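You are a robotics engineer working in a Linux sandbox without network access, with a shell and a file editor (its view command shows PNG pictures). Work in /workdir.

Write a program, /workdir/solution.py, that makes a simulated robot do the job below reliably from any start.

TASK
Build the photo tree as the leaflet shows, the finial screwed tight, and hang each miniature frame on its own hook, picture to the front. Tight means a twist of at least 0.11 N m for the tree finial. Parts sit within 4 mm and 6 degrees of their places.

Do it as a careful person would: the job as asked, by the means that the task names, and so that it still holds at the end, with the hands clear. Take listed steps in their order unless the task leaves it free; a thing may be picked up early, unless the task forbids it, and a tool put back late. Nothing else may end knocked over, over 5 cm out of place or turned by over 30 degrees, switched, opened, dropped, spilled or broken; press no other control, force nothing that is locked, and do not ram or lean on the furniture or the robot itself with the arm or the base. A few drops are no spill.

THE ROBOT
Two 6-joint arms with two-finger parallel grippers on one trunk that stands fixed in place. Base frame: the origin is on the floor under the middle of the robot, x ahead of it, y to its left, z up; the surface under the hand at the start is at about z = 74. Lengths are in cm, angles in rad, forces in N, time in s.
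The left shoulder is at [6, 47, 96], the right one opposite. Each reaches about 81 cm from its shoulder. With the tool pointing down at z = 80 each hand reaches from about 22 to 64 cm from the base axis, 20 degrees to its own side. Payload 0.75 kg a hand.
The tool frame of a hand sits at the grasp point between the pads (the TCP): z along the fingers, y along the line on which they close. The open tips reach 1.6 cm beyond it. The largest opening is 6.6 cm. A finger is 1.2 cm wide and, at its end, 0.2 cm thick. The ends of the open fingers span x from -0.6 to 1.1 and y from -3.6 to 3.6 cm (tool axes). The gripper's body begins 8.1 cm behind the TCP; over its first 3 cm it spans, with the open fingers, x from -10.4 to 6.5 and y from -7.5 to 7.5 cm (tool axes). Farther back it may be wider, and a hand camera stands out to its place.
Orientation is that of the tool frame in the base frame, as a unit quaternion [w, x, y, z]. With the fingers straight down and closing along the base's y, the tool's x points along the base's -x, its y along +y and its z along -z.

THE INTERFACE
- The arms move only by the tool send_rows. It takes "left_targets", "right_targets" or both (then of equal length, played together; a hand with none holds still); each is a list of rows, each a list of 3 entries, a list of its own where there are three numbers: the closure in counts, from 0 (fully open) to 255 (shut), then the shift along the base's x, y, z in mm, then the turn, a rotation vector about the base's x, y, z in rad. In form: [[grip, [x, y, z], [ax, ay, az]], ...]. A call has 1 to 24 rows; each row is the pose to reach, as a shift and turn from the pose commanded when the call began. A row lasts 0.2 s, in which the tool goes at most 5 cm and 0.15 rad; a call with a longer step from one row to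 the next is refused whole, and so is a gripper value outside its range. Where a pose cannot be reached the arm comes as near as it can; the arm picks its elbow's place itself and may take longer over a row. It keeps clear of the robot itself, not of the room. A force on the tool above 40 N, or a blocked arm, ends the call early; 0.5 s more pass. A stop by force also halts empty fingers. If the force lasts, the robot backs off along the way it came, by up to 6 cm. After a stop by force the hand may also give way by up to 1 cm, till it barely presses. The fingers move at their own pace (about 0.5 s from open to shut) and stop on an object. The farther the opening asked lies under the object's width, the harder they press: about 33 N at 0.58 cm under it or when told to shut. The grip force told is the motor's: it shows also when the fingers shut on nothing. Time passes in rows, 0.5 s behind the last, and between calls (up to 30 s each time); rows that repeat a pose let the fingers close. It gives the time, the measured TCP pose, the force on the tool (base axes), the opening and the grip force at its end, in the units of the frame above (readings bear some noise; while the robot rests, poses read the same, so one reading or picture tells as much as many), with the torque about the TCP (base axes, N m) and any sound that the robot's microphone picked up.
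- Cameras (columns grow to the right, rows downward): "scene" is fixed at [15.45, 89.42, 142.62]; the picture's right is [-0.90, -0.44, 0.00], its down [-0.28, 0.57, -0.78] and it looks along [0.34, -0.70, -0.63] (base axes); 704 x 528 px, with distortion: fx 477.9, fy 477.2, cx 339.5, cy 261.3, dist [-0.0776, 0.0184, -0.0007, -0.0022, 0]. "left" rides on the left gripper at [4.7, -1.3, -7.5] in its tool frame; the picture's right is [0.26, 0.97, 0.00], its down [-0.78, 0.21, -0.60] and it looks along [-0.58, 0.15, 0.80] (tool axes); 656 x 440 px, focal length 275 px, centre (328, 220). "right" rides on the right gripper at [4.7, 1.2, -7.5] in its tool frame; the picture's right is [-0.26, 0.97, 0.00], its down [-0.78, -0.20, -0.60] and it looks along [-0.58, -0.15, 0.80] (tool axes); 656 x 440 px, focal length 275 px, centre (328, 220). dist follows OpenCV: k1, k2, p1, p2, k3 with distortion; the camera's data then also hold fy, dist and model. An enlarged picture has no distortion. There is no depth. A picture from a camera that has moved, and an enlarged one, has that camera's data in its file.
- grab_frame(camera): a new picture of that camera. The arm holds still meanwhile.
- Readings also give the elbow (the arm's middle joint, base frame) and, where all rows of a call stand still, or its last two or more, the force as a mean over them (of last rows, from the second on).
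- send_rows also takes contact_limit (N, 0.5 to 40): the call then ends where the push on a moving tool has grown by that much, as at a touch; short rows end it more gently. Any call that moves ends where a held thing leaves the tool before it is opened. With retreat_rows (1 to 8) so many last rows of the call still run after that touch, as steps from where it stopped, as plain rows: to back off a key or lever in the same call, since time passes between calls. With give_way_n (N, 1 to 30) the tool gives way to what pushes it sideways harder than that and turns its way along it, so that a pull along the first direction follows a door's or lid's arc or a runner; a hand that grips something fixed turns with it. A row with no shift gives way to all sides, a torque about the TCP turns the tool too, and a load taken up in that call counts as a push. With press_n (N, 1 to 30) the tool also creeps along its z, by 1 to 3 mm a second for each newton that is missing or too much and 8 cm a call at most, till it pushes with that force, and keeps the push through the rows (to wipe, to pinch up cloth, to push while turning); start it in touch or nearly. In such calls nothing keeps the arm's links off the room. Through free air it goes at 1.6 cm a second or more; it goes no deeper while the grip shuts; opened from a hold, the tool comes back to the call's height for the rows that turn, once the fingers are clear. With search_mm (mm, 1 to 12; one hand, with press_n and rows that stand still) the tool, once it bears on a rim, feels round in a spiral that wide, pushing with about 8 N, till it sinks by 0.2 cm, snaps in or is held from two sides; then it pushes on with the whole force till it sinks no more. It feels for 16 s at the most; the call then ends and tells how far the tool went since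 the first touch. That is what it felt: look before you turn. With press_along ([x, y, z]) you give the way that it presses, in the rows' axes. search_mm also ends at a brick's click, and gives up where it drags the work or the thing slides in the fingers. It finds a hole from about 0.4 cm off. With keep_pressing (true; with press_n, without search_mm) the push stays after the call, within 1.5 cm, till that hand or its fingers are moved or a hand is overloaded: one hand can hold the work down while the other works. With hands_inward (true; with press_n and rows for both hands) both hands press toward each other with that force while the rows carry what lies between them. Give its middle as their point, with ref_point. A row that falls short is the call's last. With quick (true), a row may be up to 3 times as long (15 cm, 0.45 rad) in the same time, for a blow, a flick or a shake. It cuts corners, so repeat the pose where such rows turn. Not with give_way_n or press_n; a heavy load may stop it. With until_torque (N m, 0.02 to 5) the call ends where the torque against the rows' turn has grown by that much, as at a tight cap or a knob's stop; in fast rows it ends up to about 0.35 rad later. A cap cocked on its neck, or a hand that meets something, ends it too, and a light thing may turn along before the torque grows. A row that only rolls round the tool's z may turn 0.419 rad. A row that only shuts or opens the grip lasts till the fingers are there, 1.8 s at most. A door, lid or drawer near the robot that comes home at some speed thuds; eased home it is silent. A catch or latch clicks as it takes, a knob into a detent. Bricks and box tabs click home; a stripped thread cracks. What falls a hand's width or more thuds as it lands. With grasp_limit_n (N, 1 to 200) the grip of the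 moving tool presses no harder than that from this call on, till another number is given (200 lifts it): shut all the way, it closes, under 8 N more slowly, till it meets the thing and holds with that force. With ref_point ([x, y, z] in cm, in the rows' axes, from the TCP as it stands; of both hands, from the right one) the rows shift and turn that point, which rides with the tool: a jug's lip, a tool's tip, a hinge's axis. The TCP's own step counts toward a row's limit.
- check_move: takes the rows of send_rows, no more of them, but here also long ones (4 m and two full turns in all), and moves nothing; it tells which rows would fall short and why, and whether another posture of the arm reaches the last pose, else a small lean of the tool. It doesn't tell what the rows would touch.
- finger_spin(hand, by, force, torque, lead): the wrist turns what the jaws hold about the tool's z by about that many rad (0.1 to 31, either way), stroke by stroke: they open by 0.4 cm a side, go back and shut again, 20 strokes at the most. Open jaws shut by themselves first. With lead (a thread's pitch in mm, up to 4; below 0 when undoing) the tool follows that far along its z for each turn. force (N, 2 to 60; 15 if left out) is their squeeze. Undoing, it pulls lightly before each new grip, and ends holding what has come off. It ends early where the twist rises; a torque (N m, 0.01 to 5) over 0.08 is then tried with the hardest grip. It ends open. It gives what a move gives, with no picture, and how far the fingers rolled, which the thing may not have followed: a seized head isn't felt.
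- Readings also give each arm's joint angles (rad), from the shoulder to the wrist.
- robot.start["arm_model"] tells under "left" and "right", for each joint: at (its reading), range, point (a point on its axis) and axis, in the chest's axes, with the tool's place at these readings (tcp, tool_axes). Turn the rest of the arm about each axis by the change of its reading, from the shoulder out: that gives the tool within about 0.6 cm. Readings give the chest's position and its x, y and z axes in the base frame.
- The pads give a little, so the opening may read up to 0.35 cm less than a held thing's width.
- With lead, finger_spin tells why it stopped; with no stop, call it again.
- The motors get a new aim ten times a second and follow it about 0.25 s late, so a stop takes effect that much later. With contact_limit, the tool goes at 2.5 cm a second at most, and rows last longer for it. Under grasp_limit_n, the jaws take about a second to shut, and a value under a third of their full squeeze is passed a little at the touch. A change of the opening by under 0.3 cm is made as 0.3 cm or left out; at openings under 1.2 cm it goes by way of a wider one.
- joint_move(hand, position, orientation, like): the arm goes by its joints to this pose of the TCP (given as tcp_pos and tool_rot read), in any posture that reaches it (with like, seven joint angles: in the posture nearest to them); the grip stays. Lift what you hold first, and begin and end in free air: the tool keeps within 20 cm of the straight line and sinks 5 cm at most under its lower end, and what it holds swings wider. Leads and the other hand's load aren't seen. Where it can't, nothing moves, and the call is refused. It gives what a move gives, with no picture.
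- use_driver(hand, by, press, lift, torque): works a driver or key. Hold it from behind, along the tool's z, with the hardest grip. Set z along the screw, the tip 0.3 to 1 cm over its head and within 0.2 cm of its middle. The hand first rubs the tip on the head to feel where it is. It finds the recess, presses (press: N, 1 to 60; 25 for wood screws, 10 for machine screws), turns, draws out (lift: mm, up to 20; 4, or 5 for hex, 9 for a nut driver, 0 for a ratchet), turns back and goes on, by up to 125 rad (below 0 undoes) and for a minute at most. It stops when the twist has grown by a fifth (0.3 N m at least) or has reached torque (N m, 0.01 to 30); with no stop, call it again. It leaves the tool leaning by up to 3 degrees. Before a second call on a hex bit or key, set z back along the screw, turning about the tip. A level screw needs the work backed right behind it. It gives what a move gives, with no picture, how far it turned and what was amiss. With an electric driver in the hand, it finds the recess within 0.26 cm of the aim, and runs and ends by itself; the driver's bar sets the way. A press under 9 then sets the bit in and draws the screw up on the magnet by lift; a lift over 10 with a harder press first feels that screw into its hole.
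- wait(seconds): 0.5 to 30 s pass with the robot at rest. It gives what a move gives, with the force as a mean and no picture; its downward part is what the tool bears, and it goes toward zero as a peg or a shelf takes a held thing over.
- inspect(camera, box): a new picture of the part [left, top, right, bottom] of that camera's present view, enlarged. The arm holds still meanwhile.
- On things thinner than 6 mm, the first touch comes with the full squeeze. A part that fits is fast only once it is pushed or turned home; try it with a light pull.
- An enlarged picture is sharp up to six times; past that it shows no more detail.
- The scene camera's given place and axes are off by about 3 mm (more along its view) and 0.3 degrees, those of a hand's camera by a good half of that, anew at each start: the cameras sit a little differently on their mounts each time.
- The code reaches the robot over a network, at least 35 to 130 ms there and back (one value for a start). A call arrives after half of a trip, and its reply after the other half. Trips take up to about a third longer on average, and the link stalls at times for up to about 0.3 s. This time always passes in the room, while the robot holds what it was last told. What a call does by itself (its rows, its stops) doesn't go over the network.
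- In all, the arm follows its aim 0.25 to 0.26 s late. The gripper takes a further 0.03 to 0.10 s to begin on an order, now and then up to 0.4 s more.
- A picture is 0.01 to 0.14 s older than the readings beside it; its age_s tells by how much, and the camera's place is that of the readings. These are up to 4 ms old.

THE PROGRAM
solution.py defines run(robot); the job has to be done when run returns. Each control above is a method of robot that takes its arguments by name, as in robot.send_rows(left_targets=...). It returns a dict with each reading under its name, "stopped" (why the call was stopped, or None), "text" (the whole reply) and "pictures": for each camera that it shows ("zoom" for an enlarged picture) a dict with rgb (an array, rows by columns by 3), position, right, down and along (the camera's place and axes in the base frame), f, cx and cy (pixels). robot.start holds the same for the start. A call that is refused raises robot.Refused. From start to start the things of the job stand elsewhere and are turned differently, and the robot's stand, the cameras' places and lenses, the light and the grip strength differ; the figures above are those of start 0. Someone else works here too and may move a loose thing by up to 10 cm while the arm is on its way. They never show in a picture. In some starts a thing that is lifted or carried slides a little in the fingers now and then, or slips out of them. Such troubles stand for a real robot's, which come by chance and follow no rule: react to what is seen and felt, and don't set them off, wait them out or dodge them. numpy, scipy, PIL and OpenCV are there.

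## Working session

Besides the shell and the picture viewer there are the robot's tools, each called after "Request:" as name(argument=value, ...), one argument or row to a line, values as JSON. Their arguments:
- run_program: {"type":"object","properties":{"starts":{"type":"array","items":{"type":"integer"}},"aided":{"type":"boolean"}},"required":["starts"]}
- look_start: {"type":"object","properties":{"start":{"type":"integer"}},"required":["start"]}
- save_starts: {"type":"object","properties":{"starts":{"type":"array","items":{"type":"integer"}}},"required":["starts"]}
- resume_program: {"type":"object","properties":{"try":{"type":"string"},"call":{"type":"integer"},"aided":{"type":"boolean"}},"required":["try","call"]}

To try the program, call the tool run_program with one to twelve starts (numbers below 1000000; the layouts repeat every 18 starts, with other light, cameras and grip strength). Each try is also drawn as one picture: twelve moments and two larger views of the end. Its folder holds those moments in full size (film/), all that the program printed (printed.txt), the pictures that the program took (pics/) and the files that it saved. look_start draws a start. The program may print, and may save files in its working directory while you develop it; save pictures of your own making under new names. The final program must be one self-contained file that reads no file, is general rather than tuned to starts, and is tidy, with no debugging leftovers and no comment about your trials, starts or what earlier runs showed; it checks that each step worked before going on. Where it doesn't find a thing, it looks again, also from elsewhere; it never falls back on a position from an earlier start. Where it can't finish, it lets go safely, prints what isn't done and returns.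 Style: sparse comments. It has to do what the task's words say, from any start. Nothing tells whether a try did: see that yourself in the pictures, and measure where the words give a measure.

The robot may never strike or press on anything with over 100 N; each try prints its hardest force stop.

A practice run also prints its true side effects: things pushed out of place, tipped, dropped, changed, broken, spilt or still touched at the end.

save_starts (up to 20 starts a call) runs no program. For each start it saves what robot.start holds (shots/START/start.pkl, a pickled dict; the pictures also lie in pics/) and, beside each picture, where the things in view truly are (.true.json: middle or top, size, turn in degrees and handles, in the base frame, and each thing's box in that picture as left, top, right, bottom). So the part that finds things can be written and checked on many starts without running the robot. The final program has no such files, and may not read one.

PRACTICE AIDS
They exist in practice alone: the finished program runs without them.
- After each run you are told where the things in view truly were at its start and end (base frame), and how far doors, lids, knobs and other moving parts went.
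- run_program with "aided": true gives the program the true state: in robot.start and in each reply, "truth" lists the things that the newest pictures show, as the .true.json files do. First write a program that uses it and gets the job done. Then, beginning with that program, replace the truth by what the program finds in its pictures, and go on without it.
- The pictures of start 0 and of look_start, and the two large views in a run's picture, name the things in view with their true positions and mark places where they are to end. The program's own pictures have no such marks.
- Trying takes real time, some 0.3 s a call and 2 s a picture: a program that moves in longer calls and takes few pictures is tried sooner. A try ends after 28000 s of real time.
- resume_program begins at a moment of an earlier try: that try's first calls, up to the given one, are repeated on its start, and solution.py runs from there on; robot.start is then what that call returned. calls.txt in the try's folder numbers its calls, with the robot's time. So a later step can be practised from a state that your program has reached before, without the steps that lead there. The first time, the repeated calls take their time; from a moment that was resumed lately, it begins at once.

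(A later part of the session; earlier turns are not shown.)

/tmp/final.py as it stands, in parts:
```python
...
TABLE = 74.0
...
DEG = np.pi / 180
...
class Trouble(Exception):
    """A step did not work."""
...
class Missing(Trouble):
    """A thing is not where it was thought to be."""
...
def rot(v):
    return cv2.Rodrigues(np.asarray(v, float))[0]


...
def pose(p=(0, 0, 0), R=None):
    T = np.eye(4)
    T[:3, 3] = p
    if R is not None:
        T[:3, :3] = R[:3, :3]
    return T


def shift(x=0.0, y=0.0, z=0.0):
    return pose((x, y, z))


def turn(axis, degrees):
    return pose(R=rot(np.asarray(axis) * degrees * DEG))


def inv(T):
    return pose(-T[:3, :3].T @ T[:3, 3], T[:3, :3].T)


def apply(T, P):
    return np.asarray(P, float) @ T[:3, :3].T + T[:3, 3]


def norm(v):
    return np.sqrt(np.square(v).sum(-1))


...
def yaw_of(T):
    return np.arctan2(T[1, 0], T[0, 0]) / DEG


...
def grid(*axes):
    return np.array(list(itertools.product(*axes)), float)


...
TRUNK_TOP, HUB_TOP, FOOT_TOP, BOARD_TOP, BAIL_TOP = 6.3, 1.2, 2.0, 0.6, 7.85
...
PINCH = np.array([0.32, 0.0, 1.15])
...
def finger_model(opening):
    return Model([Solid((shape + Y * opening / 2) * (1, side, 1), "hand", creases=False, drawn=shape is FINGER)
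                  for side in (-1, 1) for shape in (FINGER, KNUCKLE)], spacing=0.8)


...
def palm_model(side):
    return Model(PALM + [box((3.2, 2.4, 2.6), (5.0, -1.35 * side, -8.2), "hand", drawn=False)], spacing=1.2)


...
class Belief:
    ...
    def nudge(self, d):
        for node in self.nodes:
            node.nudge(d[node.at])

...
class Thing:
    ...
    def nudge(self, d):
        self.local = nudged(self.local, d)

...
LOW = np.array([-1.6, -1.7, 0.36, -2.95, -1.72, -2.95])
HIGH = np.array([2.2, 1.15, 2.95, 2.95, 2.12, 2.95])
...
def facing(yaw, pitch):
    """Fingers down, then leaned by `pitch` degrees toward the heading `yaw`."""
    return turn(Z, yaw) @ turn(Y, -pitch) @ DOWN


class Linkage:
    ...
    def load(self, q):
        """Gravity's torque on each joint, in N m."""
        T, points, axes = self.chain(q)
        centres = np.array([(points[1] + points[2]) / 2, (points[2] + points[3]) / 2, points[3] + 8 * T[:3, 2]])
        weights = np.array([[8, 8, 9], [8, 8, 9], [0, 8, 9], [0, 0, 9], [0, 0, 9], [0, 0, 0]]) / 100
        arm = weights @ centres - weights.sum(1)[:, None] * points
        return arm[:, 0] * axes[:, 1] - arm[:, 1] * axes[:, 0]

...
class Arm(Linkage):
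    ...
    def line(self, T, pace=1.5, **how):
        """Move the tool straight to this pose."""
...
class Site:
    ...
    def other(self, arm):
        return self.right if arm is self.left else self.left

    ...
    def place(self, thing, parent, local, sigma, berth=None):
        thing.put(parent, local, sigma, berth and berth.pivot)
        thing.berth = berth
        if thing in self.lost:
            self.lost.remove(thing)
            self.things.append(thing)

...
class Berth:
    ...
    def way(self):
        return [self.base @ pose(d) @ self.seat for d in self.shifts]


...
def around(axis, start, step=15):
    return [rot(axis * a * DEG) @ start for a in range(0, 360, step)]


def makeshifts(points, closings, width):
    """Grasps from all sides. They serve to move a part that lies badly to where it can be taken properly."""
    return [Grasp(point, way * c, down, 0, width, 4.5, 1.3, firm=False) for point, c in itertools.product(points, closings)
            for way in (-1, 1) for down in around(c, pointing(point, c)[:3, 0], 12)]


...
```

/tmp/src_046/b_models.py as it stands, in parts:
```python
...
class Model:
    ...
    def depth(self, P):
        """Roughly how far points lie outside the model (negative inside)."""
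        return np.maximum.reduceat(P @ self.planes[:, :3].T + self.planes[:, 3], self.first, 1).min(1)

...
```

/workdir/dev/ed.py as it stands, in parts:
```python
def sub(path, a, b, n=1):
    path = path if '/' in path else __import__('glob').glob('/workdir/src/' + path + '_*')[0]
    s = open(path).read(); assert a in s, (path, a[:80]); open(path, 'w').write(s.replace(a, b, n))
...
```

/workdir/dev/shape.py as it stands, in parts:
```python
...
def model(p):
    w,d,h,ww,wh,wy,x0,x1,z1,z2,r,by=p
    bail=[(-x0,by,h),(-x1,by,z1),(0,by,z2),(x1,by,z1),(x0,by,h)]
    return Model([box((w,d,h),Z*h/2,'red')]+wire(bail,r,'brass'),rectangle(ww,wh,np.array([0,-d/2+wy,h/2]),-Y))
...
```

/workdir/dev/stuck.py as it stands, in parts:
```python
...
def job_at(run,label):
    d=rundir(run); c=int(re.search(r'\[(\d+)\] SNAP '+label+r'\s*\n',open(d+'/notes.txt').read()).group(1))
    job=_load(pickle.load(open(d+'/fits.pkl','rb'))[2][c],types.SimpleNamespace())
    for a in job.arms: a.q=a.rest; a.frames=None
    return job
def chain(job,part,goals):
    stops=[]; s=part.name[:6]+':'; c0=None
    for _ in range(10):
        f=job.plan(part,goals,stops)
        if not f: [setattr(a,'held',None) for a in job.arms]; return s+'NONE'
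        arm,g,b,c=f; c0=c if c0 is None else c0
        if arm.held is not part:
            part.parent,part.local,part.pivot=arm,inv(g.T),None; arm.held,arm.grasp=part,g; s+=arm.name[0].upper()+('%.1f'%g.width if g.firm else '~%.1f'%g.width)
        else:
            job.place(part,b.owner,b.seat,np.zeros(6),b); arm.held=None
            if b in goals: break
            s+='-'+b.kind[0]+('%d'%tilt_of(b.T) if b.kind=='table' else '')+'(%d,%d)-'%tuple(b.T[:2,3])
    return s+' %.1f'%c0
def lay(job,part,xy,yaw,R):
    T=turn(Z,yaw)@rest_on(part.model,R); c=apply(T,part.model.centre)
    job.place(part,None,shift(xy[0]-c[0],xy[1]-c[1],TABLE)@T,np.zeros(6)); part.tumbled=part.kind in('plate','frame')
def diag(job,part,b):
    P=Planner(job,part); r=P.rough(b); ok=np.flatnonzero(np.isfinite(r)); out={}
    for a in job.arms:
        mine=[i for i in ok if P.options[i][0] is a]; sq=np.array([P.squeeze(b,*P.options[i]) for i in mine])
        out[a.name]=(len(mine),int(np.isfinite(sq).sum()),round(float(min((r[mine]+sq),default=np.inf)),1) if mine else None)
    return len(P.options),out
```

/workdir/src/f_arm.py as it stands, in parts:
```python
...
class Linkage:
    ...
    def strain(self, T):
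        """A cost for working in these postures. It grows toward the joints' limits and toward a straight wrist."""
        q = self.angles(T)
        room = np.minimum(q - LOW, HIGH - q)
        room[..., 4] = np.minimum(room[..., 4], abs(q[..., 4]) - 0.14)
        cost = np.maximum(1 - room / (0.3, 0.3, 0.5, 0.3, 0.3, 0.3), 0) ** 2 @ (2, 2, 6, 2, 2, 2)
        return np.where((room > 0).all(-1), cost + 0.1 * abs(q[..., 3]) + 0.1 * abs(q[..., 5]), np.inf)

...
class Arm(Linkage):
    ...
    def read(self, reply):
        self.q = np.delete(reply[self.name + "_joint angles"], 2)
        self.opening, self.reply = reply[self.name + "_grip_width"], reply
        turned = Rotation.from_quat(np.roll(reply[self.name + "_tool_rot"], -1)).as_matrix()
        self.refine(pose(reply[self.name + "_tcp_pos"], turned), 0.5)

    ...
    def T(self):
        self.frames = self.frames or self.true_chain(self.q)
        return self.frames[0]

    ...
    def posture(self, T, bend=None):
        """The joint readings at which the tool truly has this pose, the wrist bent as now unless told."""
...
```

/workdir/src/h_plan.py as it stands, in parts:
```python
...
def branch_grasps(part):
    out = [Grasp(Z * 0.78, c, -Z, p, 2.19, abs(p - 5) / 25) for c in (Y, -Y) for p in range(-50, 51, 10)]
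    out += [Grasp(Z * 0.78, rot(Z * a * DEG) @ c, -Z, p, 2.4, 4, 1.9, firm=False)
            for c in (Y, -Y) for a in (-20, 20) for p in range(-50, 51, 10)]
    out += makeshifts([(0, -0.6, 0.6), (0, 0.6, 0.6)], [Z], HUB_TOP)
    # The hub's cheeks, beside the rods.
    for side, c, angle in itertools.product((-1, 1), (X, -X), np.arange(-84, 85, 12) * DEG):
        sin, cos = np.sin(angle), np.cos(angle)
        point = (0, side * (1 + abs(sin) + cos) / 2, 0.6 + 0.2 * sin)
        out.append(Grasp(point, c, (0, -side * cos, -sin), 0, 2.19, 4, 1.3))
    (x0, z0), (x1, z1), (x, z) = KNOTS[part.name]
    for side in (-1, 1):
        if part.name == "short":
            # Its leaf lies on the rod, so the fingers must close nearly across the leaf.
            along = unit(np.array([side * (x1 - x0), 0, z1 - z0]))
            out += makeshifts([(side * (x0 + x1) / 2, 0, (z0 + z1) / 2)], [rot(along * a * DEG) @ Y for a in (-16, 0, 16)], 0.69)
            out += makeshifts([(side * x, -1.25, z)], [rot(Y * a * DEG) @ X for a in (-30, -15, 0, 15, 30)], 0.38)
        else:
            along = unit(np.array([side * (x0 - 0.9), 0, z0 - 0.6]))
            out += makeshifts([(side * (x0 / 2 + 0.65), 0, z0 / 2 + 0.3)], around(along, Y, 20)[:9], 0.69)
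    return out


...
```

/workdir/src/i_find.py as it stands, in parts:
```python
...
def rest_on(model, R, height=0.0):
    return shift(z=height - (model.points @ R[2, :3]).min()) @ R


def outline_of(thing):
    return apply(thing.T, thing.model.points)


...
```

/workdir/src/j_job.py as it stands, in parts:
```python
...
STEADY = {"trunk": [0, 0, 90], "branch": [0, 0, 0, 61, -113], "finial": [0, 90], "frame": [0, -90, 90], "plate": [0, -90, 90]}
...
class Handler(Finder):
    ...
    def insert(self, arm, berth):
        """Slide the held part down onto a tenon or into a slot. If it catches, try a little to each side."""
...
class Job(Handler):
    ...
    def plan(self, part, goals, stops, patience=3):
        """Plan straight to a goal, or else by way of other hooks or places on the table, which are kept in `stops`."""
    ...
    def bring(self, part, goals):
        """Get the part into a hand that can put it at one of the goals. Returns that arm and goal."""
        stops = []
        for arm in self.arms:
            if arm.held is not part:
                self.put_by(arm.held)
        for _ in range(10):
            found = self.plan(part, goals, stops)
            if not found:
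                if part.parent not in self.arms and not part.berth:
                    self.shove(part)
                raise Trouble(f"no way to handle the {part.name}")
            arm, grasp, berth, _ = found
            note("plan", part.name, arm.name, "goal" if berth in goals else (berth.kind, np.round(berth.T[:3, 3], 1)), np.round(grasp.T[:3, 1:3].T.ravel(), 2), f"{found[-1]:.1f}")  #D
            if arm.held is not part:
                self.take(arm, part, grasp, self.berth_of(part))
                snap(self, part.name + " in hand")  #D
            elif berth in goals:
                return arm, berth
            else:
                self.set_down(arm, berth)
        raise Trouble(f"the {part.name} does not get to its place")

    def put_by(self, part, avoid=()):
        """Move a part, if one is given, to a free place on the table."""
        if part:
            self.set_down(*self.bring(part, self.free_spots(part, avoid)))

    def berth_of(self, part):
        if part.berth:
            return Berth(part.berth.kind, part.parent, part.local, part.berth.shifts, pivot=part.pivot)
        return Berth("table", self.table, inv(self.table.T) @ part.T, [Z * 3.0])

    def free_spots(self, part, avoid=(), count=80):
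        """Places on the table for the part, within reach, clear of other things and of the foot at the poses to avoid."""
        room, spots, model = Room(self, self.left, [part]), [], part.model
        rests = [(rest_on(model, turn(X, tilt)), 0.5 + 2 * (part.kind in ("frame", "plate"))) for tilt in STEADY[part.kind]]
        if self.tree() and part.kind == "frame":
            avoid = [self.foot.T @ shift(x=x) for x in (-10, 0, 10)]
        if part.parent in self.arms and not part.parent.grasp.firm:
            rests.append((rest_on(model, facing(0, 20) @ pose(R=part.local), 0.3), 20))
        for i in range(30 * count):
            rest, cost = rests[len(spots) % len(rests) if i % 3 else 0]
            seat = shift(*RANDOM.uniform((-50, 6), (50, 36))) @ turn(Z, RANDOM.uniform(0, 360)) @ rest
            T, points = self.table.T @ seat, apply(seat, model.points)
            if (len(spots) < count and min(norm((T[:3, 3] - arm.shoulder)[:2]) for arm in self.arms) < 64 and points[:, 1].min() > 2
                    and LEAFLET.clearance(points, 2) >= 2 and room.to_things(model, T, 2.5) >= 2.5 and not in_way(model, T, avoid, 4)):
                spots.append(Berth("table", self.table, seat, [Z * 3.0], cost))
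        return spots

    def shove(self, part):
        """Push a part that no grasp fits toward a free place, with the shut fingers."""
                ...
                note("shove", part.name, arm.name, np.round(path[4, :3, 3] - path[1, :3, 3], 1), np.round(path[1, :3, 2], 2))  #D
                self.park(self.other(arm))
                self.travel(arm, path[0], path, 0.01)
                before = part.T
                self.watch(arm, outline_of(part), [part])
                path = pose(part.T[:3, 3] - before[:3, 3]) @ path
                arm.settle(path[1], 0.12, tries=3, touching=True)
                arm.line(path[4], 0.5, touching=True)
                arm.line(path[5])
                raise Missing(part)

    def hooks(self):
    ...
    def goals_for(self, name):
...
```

Request:
run_program(
  starts=[83],
)

```text
start 83: the program ran to its end; ended at 1364 s after 997 calls; force stops 0; side effects: none; picture: runs/051_start83/film.png
truly, at the start (base frame, cm): plain trunk piece middle [54.9, 20.9, 79.1], turned -93.0 degrees; long branch middle [45.3, 40.0, 77.5], turned -3.0 degrees; plain trunk piece middle [47.9, 21.2, 79.1], turned -93.0 degrees; middle branch middle [49.0, 33.8, 77.5], turned -3.0 degrees; threaded trunk piece middle [40.9, 21.6, 78.8], turned -93.0 degrees; short branch middle [61.4, 20.2, 75.7], turned -78.0 degrees; title plate middle [37.8, -32.5, 76.0], turned -96.0 degrees; red miniature frame middle [46.2, -33.4, 78.6], turned -96.0 degrees; blue miniature frame middle [55.5, -26.0, 78.6], turned -96.0 degrees; green miniature frame middle [45.4, -41.6, 78.6], turned -96.0 degrees; yellow miniature frame middle [54.7, -34.2, 78.6], turned -96.0 degrees; white miniature frame middle [53.8, -42.5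, 78.6], turned -96.0 degrees; purple miniature frame middle [47.1, -25.1, 78.6], turned -96.0 degrees; tree finial middle [50.9, 15.3, 75.5], turned -173.0 degrees; tree foot middle [50.0, -3.0, 75.8], turned -90.0 degrees; miniature board middle [45.2, -33.3, 74.8], turned -96.0 degrees
truly, at the end (base frame, cm): plain trunk piece middle [37.4, 9.0, 88.0], turned -70.0 degrees; long branch middle [36.6, 8.7, 84.0], turned -72.0 degrees; plain trunk piece middle [37.4, 9.0, 80.5], turned -71.0 degrees; middle branch middle [36.5, 8.7, 91.5], turned -71.0 degrees; threaded trunk piece middle [37.3, 9.0, 95.2], turned -70.0 degrees; short branch middle [36.5, 8.7, 99.0], turned -73.0 degrees; title plate middle [33.4, 7.6, 76.6], turned -71.0 degrees; red miniature frame middle [31.8, 21.9, 81.5], turned -72.0 degrees; blue miniature frame middle [40.6, -4.7, 81.5], turned -72.0 degrees; green miniature frame middle [33.2, 17.6, 89.0], turned -71.0 degrees; yellow miniature frame middle [39.2, -0.4, 89.0], turned -71.0 degrees; white miniature frame middle [34.6, 13.4, 96.5], turned -73.0 degrees; purple miniature frame middle [37.7, 3.9, 96.5], turned -73.0 degrees; tree finial middle [37.3, 9.0, 100.0], turned -26.0 degrees; branch board middle [44.9, 30.8, 75.4], turned -93.0 degrees; miniature board middle [45.3, -33.3, 74.8], turned -96.0 degrees
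calls 997 wall 1357 cpu 191
```

```bash
cd /workdir; cat /tmp/t2.txt; grep -n "plate\|site" runs/051_start83/notes.txt | cut -c1-170 | head -50
```

```text
[36.14  7.19 74.  ] -69.11303864513008 [29.5  -2.96 74.  ] [[-0.13 -0.99  0.01 67.9 ]
 [ 0.99 -0.13  0.01 11.51]
 [-0.01  0.01  1.   73.91]
 [ 0.    0.    0.    1.  ]] [68.74 11.63 75.54]
0 (1388, {'left': (6, 6, 3.6), 'right': (0, 0, None)})
2 (1388, {'left': (2, 2, 4.0), 'right': (0, 0, None)})
4 (1388, {'left': (1, 1, 7.7), 'right': (0, 0, None)})
5 (1388, {'left': (0, 0, None), 'right': (0, 0, None)})
6 (1388, {'left': (0, 0, None), 'right': (0, 0, None)})
7 (1388, {'left': (0, 0, None), 'right': (0, 0, None)})
7.8 (1388, {'left': (0, 0, None), 'right': (0, 0, None)})
37:[74] site 38.0 8.581254575402909 20.0 16.2
38:[74] site 38.0 8.581254575402909 25.0 16.8
39:[74] site 38.0 9.892049369441054 20.0 17.3
40:[74] site 38.0 9.892049369441054 25.0 17.1
41:[74] site 38.0 7.288540696670438 20.0 16.6
42:[74] site 38.0 7.288540696670438 25.0 16.9
43:[74] site 38.0 6.012196936161608 20.0 16.3
44:[74] site 38.0 6.012196936161608 25.0 17.1
45:[74] site 36.5 7.379929328684938 20.0 16.7
46:[74] site 36.5 7.379929328684938 25.0 17.0
47:[74] site 36.5 8.649641461910683 20.0 16.9
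48:[74] site 36.5 8.649641461910683 25.0 16.3
49:[74] site 36.5 6.125191131945336 20.0 16.8
50:[74] site 36.5 6.125191131945336 25.0 16.4
51:[74] site 36.5 10.325213020386876 20.0 17.1
52:[74] site 36.5 10.325213020386876 25.0 16.7
53:[74] site 36.5 4.884088517521079 20.0 16.8
54:[74] site 36.5 4.884088517521079 25.0 16.3
55:[74] site 39.5 9.881945094065074 20.0 16.3
56:[74] site 39.5 9.881945094065074 25.0 17.4
57:[74] site 39.5 11.240385908122555 20.0 17.2
58:[74] site 39.5 11.240385908122555 25.0 16.9
59:[74] site 39.5 8.5454814098525 20.0 17.2
60:[74] site 39.5 8.5454814098525 25.0 16.3
61:[74] site 39.5 7.228779249311444 20.0 17.1
62:[74] site 39.5 7.228779249311444 25.0 17.3
216:[414] SNAP plate
217:[414] plan plate right goal [-1.    0.    0.    0.    0.74 -0.67] 1.9
218:[423] confirm plate 0.79 [ 0.6  0.1 -0. ]
219:[427] confirm plate 0.76 [0. 0. 0.]
220:[431] gripped plate 5.88 6.0 [ 0.6 -0.   0.8  0.   0.1 -0.2]
221:[435] in hand plate 0.47 [-0.1  0.7 -0.7 -0.6 -0.9 -0.1]
222:[435] SNAP plate in hand
223:[435] plan plate right goal [-1.    0.01 -0.    0.01  0.73 -0.68] 0.7
243:[473] left plate 0.69 [-0.3  0.2  0.1  1.8 -0.4 -0.9]
```

```bash
cd /workdir; stat -c '%y %n' runs/050_*/film.png runs/047_*/film.png runs/051*/film.png | cut -c12-19,36-; for d in runs/050_start72 runs/050_start85; do ls -l --time-style=full-iso $d $d/pics | head -12; done; grep -h wall runs/047*/printed.txt runs/046*/printed.txt; nproc; uptime
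```

```text
00:00:00 runs/050_start72/film.png
00:00:00 runs/050_start74/film.png
00:00:00 runs/050_start77/film.png
00:00:00 runs/050_start78/film.png
00:00:00 runs/050_start79/film.png
00:00:00 runs/050_start80/film.png
00:00:00 runs/050_start81/film.png
00:00:00 runs/050_start82/film.png
00:00:00 runs/050_start83/film.png
00:00:00 runs/050_start85/film.png
00:00:00 runs/047_start59/film.png
00:00:00 runs/047_start60/film.png
00:00:00 runs/047_start61/film.png
00:00:00 runs/047_start62/film.png
00:00:00 runs/047_start63/film.png
00:00:00 runs/047_start65/film.png
00:00:00 runs/047_start73/film.png
00:00:00 runs/047_start76/film.png
00:00:00 runs/047_start84/film.png
00:00:00 runs/047_start86/film.png
00:00:00 runs/051_start83/film.png
runs/050_start72:
total 1468
-rw-r--r-- 1 agent agent   20509 1970-01-01 00:00:00.000000000 +0000 calls.txt
drwxr-xr-x 2 agent agent    4096 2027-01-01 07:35:44.658984293 +0000 film
-rw-r--r-- 1 agent agent 1306380 1970-01-01 00:00:00.000000000 +0000 film.png
drwxr-xr-x 2 agent agent   32768 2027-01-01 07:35:19.358976924 +0000 pics
-rw-r--r-- 1 agent agent       0 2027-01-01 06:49:12.006866504 +0000 printed.txt
-rw-r--r-- 1 agent agent  127504 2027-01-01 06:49:11.508804955 +0000 solution.py

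runs/050_start72/pics:
total 199008
-rw-r--r-- 1 agent agent    196 1970-01-01 00:00:00.000000000 +0000 000_left.json
runs/050_start85:
total 1464
-rw-r--r-- 1 agent agent   25264 1970-01-01 00:00:00.000000000 +0000 calls.txt
drwxr-xr-x 2 agent agent    4096 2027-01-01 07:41:50.478999723 +0000 film
-rw-r--r-- 1 agent agent 1294115 1970-01-01 00:00:00.000000000 +0000 film.png
drwxr-xr-x 2 agent agent   36864 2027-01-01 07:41:23.859773725 +0000 pics
-rw-r--r-- 1 agent agent       0 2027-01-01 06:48:59.120143494 +0000 printed.txt
-rw-r--r-- 1 agent agent  127504 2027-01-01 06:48:58.481537887 +0000 solution.py

runs/050_start85/pics:
total 208660
-rw-r--r-- 1 agent agent    194 1970-01-01 00:00:00.000000000 +0000 000_left.json
calls 1233 wall 2306 cpu 258
calls 1078 wall 2017 cpu 220
calls 1134 wall 2200 cpu 298
calls 918 wall 1826 cpu 209
calls 929 wall 1908 cpu 212
calls 945 wall 1872 cpu 200
calls 935 wall 1940 cpu 220
calls 864 wall 1679 cpu 153
calls 1414 wall 2439 cpu 262
calls 943 wall 1640 cpu 148
calls 1021 wall 1890 cpu 270
calls 856 wall 1696 cpu 215
calls 911 wall 1666 cpu 172
calls 366 wall 742 cpu 96
calls 1099 wall 1976 cpu 260
calls 1143 wall 1982 cpu 267
calls 1037 wall 1681 cpu 168
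calls 978 wall 1847 cpu 248
calls 908 wall 1778 cpu 222
calls 1021 wall 1883 cpu 251
2
 09:35:40 up 1 day,  7:53,  0 users,  load average: 0.02, 0.08, 0.08
```

```bash
cd /workdir; python3 - <<'E'
s=open('dev/stuck.py').read()
s=s.replace("""            part.parent,part.local,part.pivot=arm,inv(g.T),None;""","""            T=job.berth_of(part).way[-1]@g.T; arm.q=arm.posture(T,arm.strain(T).argmin()); arm.frames=None; o=job.other(arm); o.q=o.rest; o.frames=None
            part.parent,part.local,part.pivot=arm,inv(g.T),None;""")
s=s.replace("arm.held=None\n","arm.held=None; arm.q=arm.rest; arm.frames=None\n")
s=s.replace("if not f: [setattr(a,'held',None) for a in job.arms]; return s+'NONE'","""if not f:
            for a in job.arms: a.held=None; a.q=a.rest; a.frames=None
            return s+'NONE'""")
open('dev/stuck.py','w').write(s)
E
cat > /tmp/t1.py <<'E'
exec(open('/workdir/dev/stuck.py').read())
job=job_at('051_start83','plate'); p=job.parts['plate']
print(job.foot.T[:3,3],yaw_of(job.foot.T), job.table.T[:3,3])
job.foot.local=pose((37.6,9.3,TABLE))@turn(Z,-70)
for xy,yaw in (((36.8,-52.9),-34),((36.9,-52.7),-33),((36.6,-53.1),-35)):
  for R in ((turn(X,-90),turn(X,90))[int(sys.argv[1])],):
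    lay(job,p,xy,yaw,R)
    print('start',diag(job,p,job.berth_of(p)),'goal',diag(job,p,job.goals_for('plate')[0]))
    t=time.time(); print(chain(job,p,job.goals_for('plate')),time.time()-t,flush=True)
E
python3 /tmp/t1.py 0 > /tmp/a.txt 2>&1 & python3 /tmp/t1.py 1 > /tmp/b.txt 2>&1; wait; cat /tmp/a.txt /tmp/b.txt; sed -n 130,314p src/f_arm.py
```

```text
[37.72  8.83 74.  ] -70.36536286460434 [25.25 -3.24 74.  ]
start (1164, {'left': (0, 0, None), 'right': (62, 56, 3.0)}) goal (1164, {'left': (134, 6, 2.1), 'right': (65, 6, 2.1)})
plate:R6.0-t90(38,-49)-R6.0 21.9 5.26361608505249
start (1164, {'left': (0, 0, None), 'right': (62, 55, 3.0)}) goal (1164, {'left': (134, 6, 2.1), 'right': (65, 6, 2.1)})
plate:R6.0-t90(31,-52)-R6.0 21.8 5.782176733016968
start (1164, {'left': (0, 0, None), 'right': (62, 56, 3.0)}) goal (1164, {'left': (134, 6, 2.1), 'right': (65, 6, 2.1)})
plate:R6.0-t90(49,-51)-R6.0 20.3 5.017666816711426
[37.72  8.83 74.  ] -70.36536286460434 [25.25 -3.24 74.  ]
start (1164, {'left': (0, 0, None), 'right': (62, 57, 3.4)}) goal (1164, {'left': (134, 4, 0.9), 'right': (65, 4, 0.9)})
plate:R6.0-t0(33,-50)-R6.0 17.2 2.887073040008545
start (1164, {'left': (0, 0, None), 'right': (62, 57, 3.4)}) goal (1164, {'left': (134, 4, 0.9), 'right': (65, 4, 0.9)})
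plate:R6.0-t0(35,-49)-R6.0 17.2 3.0321884155273438
start (1164, {'left': (0, 0, None), 'right': (62, 57, 3.4)}) goal (1164, {'left': (134, 4, 0.9), 'right': (65, 4, 0.9)})
plate:R6.0-t0(31,-7)-L6.0 18.0 3.3532392978668213

    @property
    def bend(self):
        return int(self.true_angles(self.q)[4] < 0)

    def outline(self, eye, q=None):
        """The models that may hide things from this camera, each with its pose and a margin."""
        T, points, axes = self.true_chain(self.q if q is None else q)
        shapes = [(finger_model(round(self.opening, 1)), T, 0.15)]
        if eye is not self.camera:
            shapes += [(palm_model(self.side), T, 0.0), (ELBOW, pointing(points[2], axes[2]), 0.0)]
            shapes += [(LINK, pointing(a, b - a), 0.0) for a, b in ((points[1], points[2]), (points[2], points[3]))]
        return shapes

    def jacobian(self):
        _, points, axes = self.frames or self.true_chain(self.q)
        screws = np.vstack([cross(points, axes).T, axes.T])
        J = np.zeros((6, len(self.belief.cov)))
        J[:, self.at] = np.hstack([screws, screws * self.load(self.q), np.eye(6, 3), screws])
        return J

    def nudge(self, d):
        self.error, self.frames = self.error + d, None

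    def posture(self, T, bend=None):
        """The joint readings at which the tool truly has this pose, the wrist bent as now unless told."""
        angles = self.angles(pose(-self.error[12:15]) @ T)[self.bend if bend is None else bend]
        if not ((angles > LOW - 0.1) & (angles < HIGH + 0.1)).all():
            raise Trouble(f"the {self.name} arm cannot reach there")
        q = angles
        for _ in range(2):
            q = q + angles - self.true_angles(q)
        return q

    def play(self, q):
        """Per joint: how far it hangs below its aim, and half the width of the band in which it sticks."""
        load = self.load(q)
        return (np.array([0, 2.9, 0, 0, 0, 0]) * load / 1000,
                (np.array([2.2, 8, 5.5, 1.7, 2.2, 2]) + np.array([0, 1.45, 0, 0, 0, 0]) * abs(load)) / 1000)

    def aim(self):
        return self.q - self.play(self.q)[0] + self.slack

    def moved(self, reply, aim, command):
        before = self.q
        self.read(reply)
        self.shaken(norm((self.q - before) * LEVER))
        sag = self.play(self.q)[0]
        self.command, self.slack = command, aim + sag - self.q
        self.dropped |= "left the tool" in (reply["stopped"] or "")
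        if reply["stopped"] or "out of reach" in reply["text"] or abs(self.slack).max() > 0.4:
            note("ASTRAY", self.slack, self.q, reply["stopped"] or reply["text"][-300:])  #D
            self.command, self.slack, self.astray = self.q, sag, True
            raise Stopped(reply["stopped"] or f"the {self.name} arm fell short")

    def send(self, aims, **how):
        """One call through these joint aims."""
        bias, origin = self.command - self.aim(), self.chain(self.command)[0]
        steps = [gap(self.chain(a + bias)[0], origin) for a in aims]
        rows = [[int(self.count), (10 * d[:3]).tolist(), d[3:].tolist()] for d in steps]
        self.moved(self.robot.send_rows(**{self.name + "_targets": rows}, **how), aims[-1], aims[-1] + bias)

    def swing(self, q):
        """A move by the joints. It leaves the commanded pose known."""
        aim = q - self.play(q)[0]
        T = self.chain(aim)[0]
        turned = np.roll(Rotation.from_matrix(T[:3, :3]).as_quat(), 1)
        reply = self.robot.joint_move(hand=self.name, position=T[:3, 3].tolist(), orientation=turned.tolist(),
                                      like=np.insert(aim, 2, 0).tolist())
        self.astray = False
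        self.moved(reply, aim, aim)

    def drive(self, path, pace=3.0, touching=False, **how):
        """Follow these postures, leading each joint by its play."""
        aims, q, slack, way, leg = [], self.q, self.slack, np.zeros(6), np.zeros(6)
        for goal in path:
            sag, band = self.play(goal)
            step = np.where(abs(goal - q) * LEVER > 0.012, goal - q, 0)
            now = np.sign(step)
            leg = np.where(now * way < 0, 0, leg) + abs(step)
            way = np.where(now != 0, now, way)
            slack = np.where(now != 0, now * np.maximum(0.85 * band, now * slack), slack)
            if not aims:
                aims.append(q - self.play(q)[0] + slack)
            q = q + step
            aims.append(q - sag + slack)
        aims += [aims[-1]] * 3
        while aims:
            rows, last = [], self.aim()
            while aims and len(rows) < 24:
                n, over = 1, np.inf
                while over > 1:
                    step = (aims[0] - last) / n
                    d = gap(self.chain(last + step)[0], self.chain(last)[0])
                    over = max(norm(d[:3]) / pace, norm(d[3:]) / min(0.05 * pace, 0.12), abs(step).max() / 0.15)
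                    n = int(n * over) + 1 if over > 1 else n
                last = last + step
                rows.append(last)
                aims = aims[n == 1:]
            self.send(rows, **how)
        if not touching:
            pulled = (way != 0) & (way * (q - self.q) < leg - 0.0007)
            self.slack = np.where(pulled, way * self.play(self.q)[1], self.slack)

    def line(self, T, pace=1.5, **how):
        """Move the tool straight to this pose."""
        start, d = self.T, gap(T, self.T)
        n = int(max(norm(d[:3]) / pace, norm(d[3:]) / 0.1)) + 1
        path = np.array([self.posture(nudged(start, d * i / n)) for i in range(1, n + 1)])
        if abs(np.diff(np.vstack([self.q, path]), axis=0)).max() > 0.7:
            raise Trouble(f"the {self.name} wrist would have to flip")
        self.drive(path, max(pace, 1.0) * 1.3, **how)

    def settle(self, T, within=0.1, point=PINCH, tries=6, give=(1, 1, 1), **how):
        """Bring the tool to this pose. `point` is the place on it that matters; `give` widens `within` per axis."""
        weight = 1 / np.r_[within * np.array(give), np.full(3, 0.008 + 0.05 * within)]
        for k in range(tries):
            miss = gap(T @ pose(point), self.T @ pose(point)) * weight
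            if norm(miss) < 1 + 0.12 * k:
                return True
            # Turning the shoulder or the elbow back is coarse, so the other joints make up small errors.
            _, points, axes = self.frames
            J = np.vstack([cross(axes, apply(self.T, point) - points).T, axes.T]) * weight[:, None]
            way = np.sign(self.slack) * (0, 1, 1, 0, 0, 0)
            fine = lsq_linear(J, miss, (np.where(way > 0, 0, -1), np.where(way < 0, 0, 1)), "bvls")
            if norm(fine.fun) < 0.7 and norm(fine.x * LEVER) < 0.8:
                self.drive([self.q + fine.x], **how)
            else:
                self.line(T, **how)
        return False

    def urge(self, d, point):
        """Push a point of the tool aside by the light joints alone, so that the arm keeps pressing down."""
        _, points, axes = self.true_chain(self.q)
        J = np.vstack([cross(axes, apply(self.T, point) - points).T * np.c_[1, 1, 0.3].T, 5 * axes.T]) * (1, 0, 0, 1, 1, 1)
        self.send([self.aim() + np.linalg.pinv(J)[:, :3] @ d] * 2)

    def roll(self, angle, advance=0.0):
        """Turn the last joint, a positive angle screwing in, while the tool advances along its axis."""
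        n = int(abs(angle) / 0.14) + 1
        d = self.posture(self.T @ shift(z=advance)) - self.q - self.side * angle * np.eye(6)[5]
        aims = [self.aim() + d * min(i / n, 1) for i in range(1, n + 2)]
        for i in range(0, len(aims), 24):
            self.send(aims[i:i + 24])

    def twist(self):
        """The torque, in N m, with which the hand screws in."""
        return -self.T[:3, 2] @ self.reply[self.name + "_ft_torque"]

    def slack_off(self):
        """Stop pushing: no joint is left aiming beyond its play."""
        band = self.play(self.q)[1]
        self.send([self.aim() - self.slack + np.clip(self.slack, -0.5 * band, 0.5 * band)])

    def jaws(self, opening, **how):
        self.count, self.dropped = round(np.interp(opening, *COUNTS)), False
        for _ in range(2):
            with contextlib.suppress(Stopped):
                return self.send([self.aim()] * 2, **how)

    def parked(self):
        """The posture in which the arm waits. With a part in hand it stays where it is."""
        return self.q if self.held else self.rest

    def holds(self):
        return bool(self.held) and self.opening > max(0.8 * self.grasp.width - 0.45, 0.1) and not self.dropped

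    def distrust(self, amount):
        """Add doubt to the joint offsets. The tool's place reads better than its turn: the shoulder makes up for the forearm."""
        root = amount * np.diag([0.012, 0.018, 0.016, 0.07, 0.032, 0.045])
        root[0, 3] = -0.32 * root[3, 3]
        self.belief.cov[self.at, self.at][:6, :6] += root @ root.T

    def shaken(self, travel):
        keep = np.exp(-travel / 15)
        wobble = slice(self.at.stop - 6, self.at.stop)
        self.error[15:] *= keep
        self.belief.fade(wobble, keep, np.hypot(self.WOBBLE * np.sqrt(1 - keep ** 2), self.NOISE * min(travel * 5, 1)))
        self.frames = None


def camera_pose(shot):
    return pose(shot["position"], Rotation.from_matrix(np.array([shot["right"], shot["down"], shot["along"]]).T).as_matrix())
```

```bash
cd /workdir; cat src/d_state.py | sed -n 40,93p; cat > /tmp/t1.py <<'E'
exec(open('/workdir/dev/stuck.py').read())
job=job_at('051_start83','plate'); p=job.parts['plate']
for dz in (-0.05,-0.1,-0.3,0.2):
    lay(job,p,(36.8,-52.9),-34,turn(X,-90)); p.local=shift(z=dz)@p.local
    print(dz,'start',diag(job,p,job.berth_of(p)))
    t=time.time(); f=job.plan(p,job.goals_for('plate'),[]); print(f and f[-1],time.time()-t,flush=True)
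E
python3 /tmp/t1.py
```

```text
class Thing:
    """A part or a camera. Its pose is kept relative to what carries it; from a pivot of the carrier it hangs plumb."""

    def __init__(self, belief, name, model, parent, local, sigma):
        self.belief, self.name, self.model, self.parent, self.local = belief, name, model, parent, local
        self.at, self.pivot, self.hues = belief.add(self, sigma), None, np.zeros((0, 3))

    @property
    def base(self):
        return plumb(self.parent.T, self.pivot) if self.parent else np.eye(4)

    @property
    def T(self):
        return self.base @ self.local

    def axes(self):
        return adjoint(pose(self.T[:3, 3], self.base))

    def jacobian(self):
        """The twist about the base's origin that a change of the filter's state gives to this thing."""
        J = self.parent.jacobian() if self.parent else np.zeros((6, len(self.belief.cov)))
        if self.pivot is not None:
            J[:3] -= skew(apply(self.parent.T, self.pivot))[:, :2] @ J[3:5]
            J[3:5] = 0
        J[:, self.at] += self.axes()
        return J

    def nudge(self, d):
        self.local = nudged(self.local, d)

    def put(self, parent, local, sigma, pivot=None):
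        self.parent, self.local, self.pivot = parent, local, pivot
        self.belief.fade(self.at, 0, sigma)

    def loosen(self, sigma, pivot=None):
        """Add doubt, along the carrier's axes; it may have turned about the pivot, a point of the carrier."""
        A = (np.eye(6) if pivot is None else adjoint(pose(pivot - self.local[:3, 3]))) * sigma
        self.belief.cov[self.at, self.at] += A @ A.T

    def pass_to(self, parent, sigma):
        """Change the carrier, keeping the pose and what is known of it."""
        J = self.jacobian() - parent.jacobian()
        self.parent, self.local, self.pivot = parent, inv(parent.T) @ self.T, None
        F = np.eye(J.shape[1])
        F[self.at] = np.linalg.solve(self.axes(), J)
        self.belief.cov = F @ self.belief.cov @ F.T
        self.loosen(sigma)

    def doubt(self, other, point):
        """Standard deviation, in the worst direction, of one of its points relative to another thing."""
        J = np.c_[np.eye(3), -skew(apply(self.T, point))] @ (self.jacobian() - other.jacobian())
        return np.sqrt(np.linalg.eigvalsh(J @ self.belief.cov @ J.T)[-1])


-0.05 start (1164, {'left': (0, 0, None), 'right': (62, 55, 3.2)})
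22.015425339302972 2.156214952468872
-0.1 start (1164, {'left': (0, 0, None), 'right': (62, 0, inf)})
None 5.683784484863281
-0.3 start (1164, {'left': (0, 0, None), 'right': (0, 0, None)})
None 3.301697015762329
0.2 start (1164, {'left': (0, 0, None), 'right': (62, 56, 2.4)})
22.108717551038936 2.0276710987091064
```

```bash
cd /workdir; cp -r src /tmp/src_050; python3 - <<'E'
import sys; sys.path.insert(0,'dev')
from ed import *
sub('j','''            found = self.plan(part, goals, stops)
            if not found:
                if part.parent not in self.arms and not part.berth:
                    self.shove(part)
                raise Trouble(f"no way to handle the {part.name}")
''','''            free = part.parent in (None, self.table)
            if free:
                self.unsink(part)
            found = self.plan(part, goals, stops)
            if not found and free:
                self.shove(part)
                raise Missing(part)
            if not found:
                raise Trouble(f"no way to handle the {part.name}")
''')
sub('j','''                arm.line(path[5])
                raise Missing(part)
''','''                return arm.line(path[5])
''')
sub('j','''    def put_by(self, part, avoid=()):
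''','''    def unsink(self, part):
        """A part that was measured to lie a little inside the table, a board or the foot lies on top of it."""
        low, centre = outline_of(part)[:, 2].min(), apply(part.T, part.model.centre)
        tops = [thing.T[2, 3] + top for thing, top in ((self.branch_board, BOARD_TOP), (self.frame_board, BOARD_TOP), (self.foot, FOOT_TOP))
                if thing.model.depth(apply(inv(thing.T), centre[None]) * (1, 1, 0) + Z * top / 2)[0] < 0]
        part.nudge(np.r_[Z * (max([low, TABLE] + [top for top in tops if top < low + 0.45]) - low), 0, 0, 0])

    def put_by(self, part, avoid=()):
''')
sub('j','''        rests = [(rest_on(model, turn(X, tilt)), 0.5 + 2 * (part.kind in ("frame", "plate"))) for tilt in STEADY[part.kind]]
''','''        rests = [(rest_on(model, turn(X, tilt)), 0.5 + 2 * (part.kind in ("frame", "plate")) + 6 * (part.kind == "plate" and not tilt))
                 for tilt in STEADY[part.kind]]
''')
sub('h','''            out += makeshifts([(side * x, -1.25, z)], [rot(Y * a * DEG) @ X for a in (-30, -15, 0, 15, 30)], 0.38)
''','''            out += makeshifts([(side * x, -1.25, z)], [rot(Y * a * DEG) @ X for a in (-30, -15, 0, 15, 30)], 0.38)
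            out += makeshifts([(side * x, 0, z)], around(X, Y, 20)[:9], 0.69)
''')
E
sed -n '/^class Model/,$p' src/b_models.py
cat > /tmp/t2.py <<'E'
exec(open('/workdir/dev/stuck.py').read())
job=job_at('047_start60','short'); p=job.parts['short']
T0=p.T.copy()
for dx in (0,4,5,6,7,7.8,9,10):
    job.place(p,None,shift(dx,0.3*dx/7.8,0)@T0,np.zeros(6)); job.unsink(p)
    print(dx,diag(job,p,job.berth_of(p)),flush=True)
job.place(p,None,shift(7.8,0.3,0)@T0,np.zeros(6)); job.unsink(p)
print(chain(job,p,job.goals_for('short')))
E
python3 /tmp/t2.py
```

```text
class Model:
    def __init__(self, solids, marks=(), spacing=0.5):
        self.solids, self.spacing = solids, spacing
        E = np.array([e for s in solids for e in s.edges] + list(marks)).reshape(-1, 13)
        self.stuff = np.array([list(STUFFS).index(s.stuff) for s in solids for _ in s.edges] + [0] * len(marks), int)
        self.a, self.b, self.n1, self.n2, self.crease = E[:, :3], E[:, 3:6], E[:, 6:9], E[:, 9:12], E[:, 12] > 0
        self.points = np.vstack([s.points for s in solids])
        self.low, self.high = self.points.min(0), self.points.max(0)
        self.centre = (self.low + self.high) / 2
        self.radius = norm(self.points - self.centre).max()
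        self.planes = np.vstack([s.planes for s in solids])
        self.first = np.cumsum([0] + [len(s.planes) for s in solids[:-1]])

    @cached_property
    def cloud(self):
        return np.vstack([s.surface(self.spacing) for s in self.solids])

    def edges_from(self, eye, step):
        """Points `step` rad apart on the edges that face the eye, with each one's direction and edge number."""
        front1, front2 = (((eye - self.a) * n).sum(1) > 0 for n in (self.n1, self.n2))
        k = np.flatnonzero((front1 != front2) | (front1 & front2 & self.crease))
        along = self.b[k] - self.a[k]
        middle = self.a[k] + along / 2 - eye
        length = np.minimum(norm(cross(along, unit(middle))) / norm(middle), 800 * step) + 1e-9
        at = np.arange(step / 2, length.sum(), step)
        i = np.searchsorted(np.cumsum(length), at)
        return self.b[k[i]] - along[i] * ((np.cumsum(length)[i] - at) / length[i])[:, None], unit(along[i]), k[i]

    @cached_property
    def contours(self):
        """From each of the VIEWS: edge points, their directions, the way outward (zero off the outline), their stuff."""
        out = []
        for view in VIEWS:
            eye = self.centre + 100 * view
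            P, along, edge = self.edges_from(eye, self.radius / 3000)
            k = np.flatnonzero(~self.hides(eye, P))
            k = k[np.linspace(0, len(k) - 1, 64).astype(int)]
            across = unit(cross(along[k], view))
            left, right = (self.hides(eye, 2 * (P[k] + side * across) - eye) for side in (-0.1, 0.1))
            out.append((P[k], along[k], across * (left * 1 - right)[:, None], self.stuff[edge[k]]))
        return [np.array(column) for column in zip(*out)]

    def hides(self, eye, P, grow=0.0, skin=0.03):
        """Which points lie behind or in the model, as seen from the eye (all in the model's axes)."""
        ray = unit(P - eye)
        near = norm(cross(self.centre - eye, ray)) < self.radius + 2 * grow
        hidden = np.zeros(len(P), bool)
        if near.any():
            N = self.planes[:, :3]
            start = N @ eye + self.planes[:, 3] - grow + 0.012
            rate = ray[near] @ N.T
            t = -start / np.where(abs(rate) < 1e-9, 1e-9, rate)
            enter = np.maximum.reduceat(np.where(rate <= -1e-9, t, 0), self.first, 1)
            leave = np.minimum.reduceat(np.where(rate > -1e-9, t, 1e9), self.first, 1)
            reach = norm(P[near] - eye)[:, None] - skin
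            hidden[near] = (enter < np.minimum(leave, reach)).any(1)
        return hidden

    def depth(self, P):
        """Roughly how far points lie outside the model (negative inside)."""
        return np.maximum.reduceat(P @ self.planes[:, :3].T + self.planes[:, 3], self.first, 1).min(1)

    def clearance(self, P, limit):
        near = ((P > self.low - limit) & (P < self.high + limit)).all(1)
        return min(limit, self.depth(P[near]).min()) if near.any() else limit


0 (2024, {'left': (18, 18, 3.1), 'right': (0, 0, None)})
4 (2024, {'left': (7, 7, 4.2), 'right': (0, 0, None)})
5 (2024, {'left': (0, 0, None), 'right': (0, 0, None)})
6 (2024, {'left': (0, 0, None), 'right': (0, 0, None)})
7 (2024, {'left': (0, 0, None), 'right': (0, 0, None)})
7.8 (2024, {'left': (0, 0, None), 'right': (0, 0, None)})
9 (2024, {'left': (0, 0, None), 'right': (0, 0, None)})
10 (2024, {'left': (0, 0, None), 'right': (0, 0, None)})
short:NONE
```

```bash
cd /workdir; cat > /tmp/t3.py <<'E'
exec(open('/workdir/dev/stuck.py').read())
job=job_at('047_start60','short'); p=job.parts['short']; arm=job.left
T0=p.T.copy()
print(LOW,HIGH); import pickle
st=pickle.load(open('/workdir/shots/6/start.pkl','rb')); print([ (j['range']) for j in st['arm_model']['left']['joints']] if 'joints' in st['arm_model']['left'] else st['arm_model']['left'])
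for dx in (5,6,7,7.8,9):
    job.place(p,None,shift(dx,0.3*dx/7.8,0)@T0,np.zeros(6)); job.unsink(p)
    P=apply(p.T,np.array([5.0,0,2.6])); 
    G=grid(range(-60,20,5),range(40,90,2),range(0,360,10))
    T=np.array([pose(P)@facing(y,pi)@turn(Z,r)@pose(-PINCH) for y,pi,r in G])
    s=arm.strain(T).min(-1); up=T[:,2,:3]
    low=np.minimum((up@palm_model(1).points.T).min(1)-0.4,(up@finger_model(2.0).points.T).min(1))+T[:,2,3]
    ok=np.isfinite(s)&(low>TABLE-0.1)
    print(dx,P,norm((P-arm.shoulder)[:2]),ok.sum(),[ (np.unique(G[ok,k]).astype(int)).tolist() for k in range(3)])
E
python3 /tmp/t3.py
```

```text
[-1.6  -1.7   0.36 -2.95 -1.72 -2.95] [2.2  1.15 2.95 2.95 2.12 2.95]
{'at': [-0.5592, 0.05672, 0.0, 1.72404, -0.0014, 1.39871, -0.5592], 'range': [[-3.05433, 3.05433], [-1.81514, 1.22173], [0.0, 0.0], [0.03491, 3.10669], [-3.05433, 3.05433], [-1.8326, 2.19911], [-3.05433, 3.05433]], 'point': [[6.0, 47.0, -4.8], [6.0, 47.0, 0.0], [6.0, 47.0, 0.0], [12.48, 51.06, 29.61], [29.06, 61.43, 25.45], [37.35, 66.62, 23.37], [37.01, 66.43, 12.9]], 'axis': [[0.0, 0.0, -1.0], [-0.5306, 0.8476, 0.0], [0.0, 0.0, 0.0], [-0.5306, 0.8476, 0.0], [-0.829, -0.5189, 0.2083], [-0.5303, 0.8478, 0.0013], [0.0328, 0.019, 0.9993]], 'slides': [False, False, False, False, False, False, False], 'tcp': [36.7, 66.25, 3.41], 'tool_axes': [[-0.9995, -0.0004, 0.032], [-0.001, 0.9998, -0.0189], [-0.032, -0.019, -0.9993]]}
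5 [72.3  16.68 76.59] 72.90293691679956 703 [[-40, -35, -30, -25, -20, -15, -10], [48, 50, 52, 54, 56, 58, 60, 62, 64, 66], [0, 10, 20, 30, 40, 50, 60, 70, 80, 90, 100, 110, 120, 130, 140, 150, 160, 170, 180, 190, 200, 210, 220, 230, 240, 250, 260, 270, 280, 290, 300, 310, 320, 330, 340, 350]]
6 [73.3  16.72 76.59] 73.79774924018722 0 [[], [], []]
7 [74.3  16.76 76.59] 74.69524973731681 0 [[], [], []]
7.8 [75.1  16.79 76.59] 75.41512113508605 0 [[], [], []]
9 [76.3  16.84 76.59] 76.4979365072348 0 [[], [], []]
```

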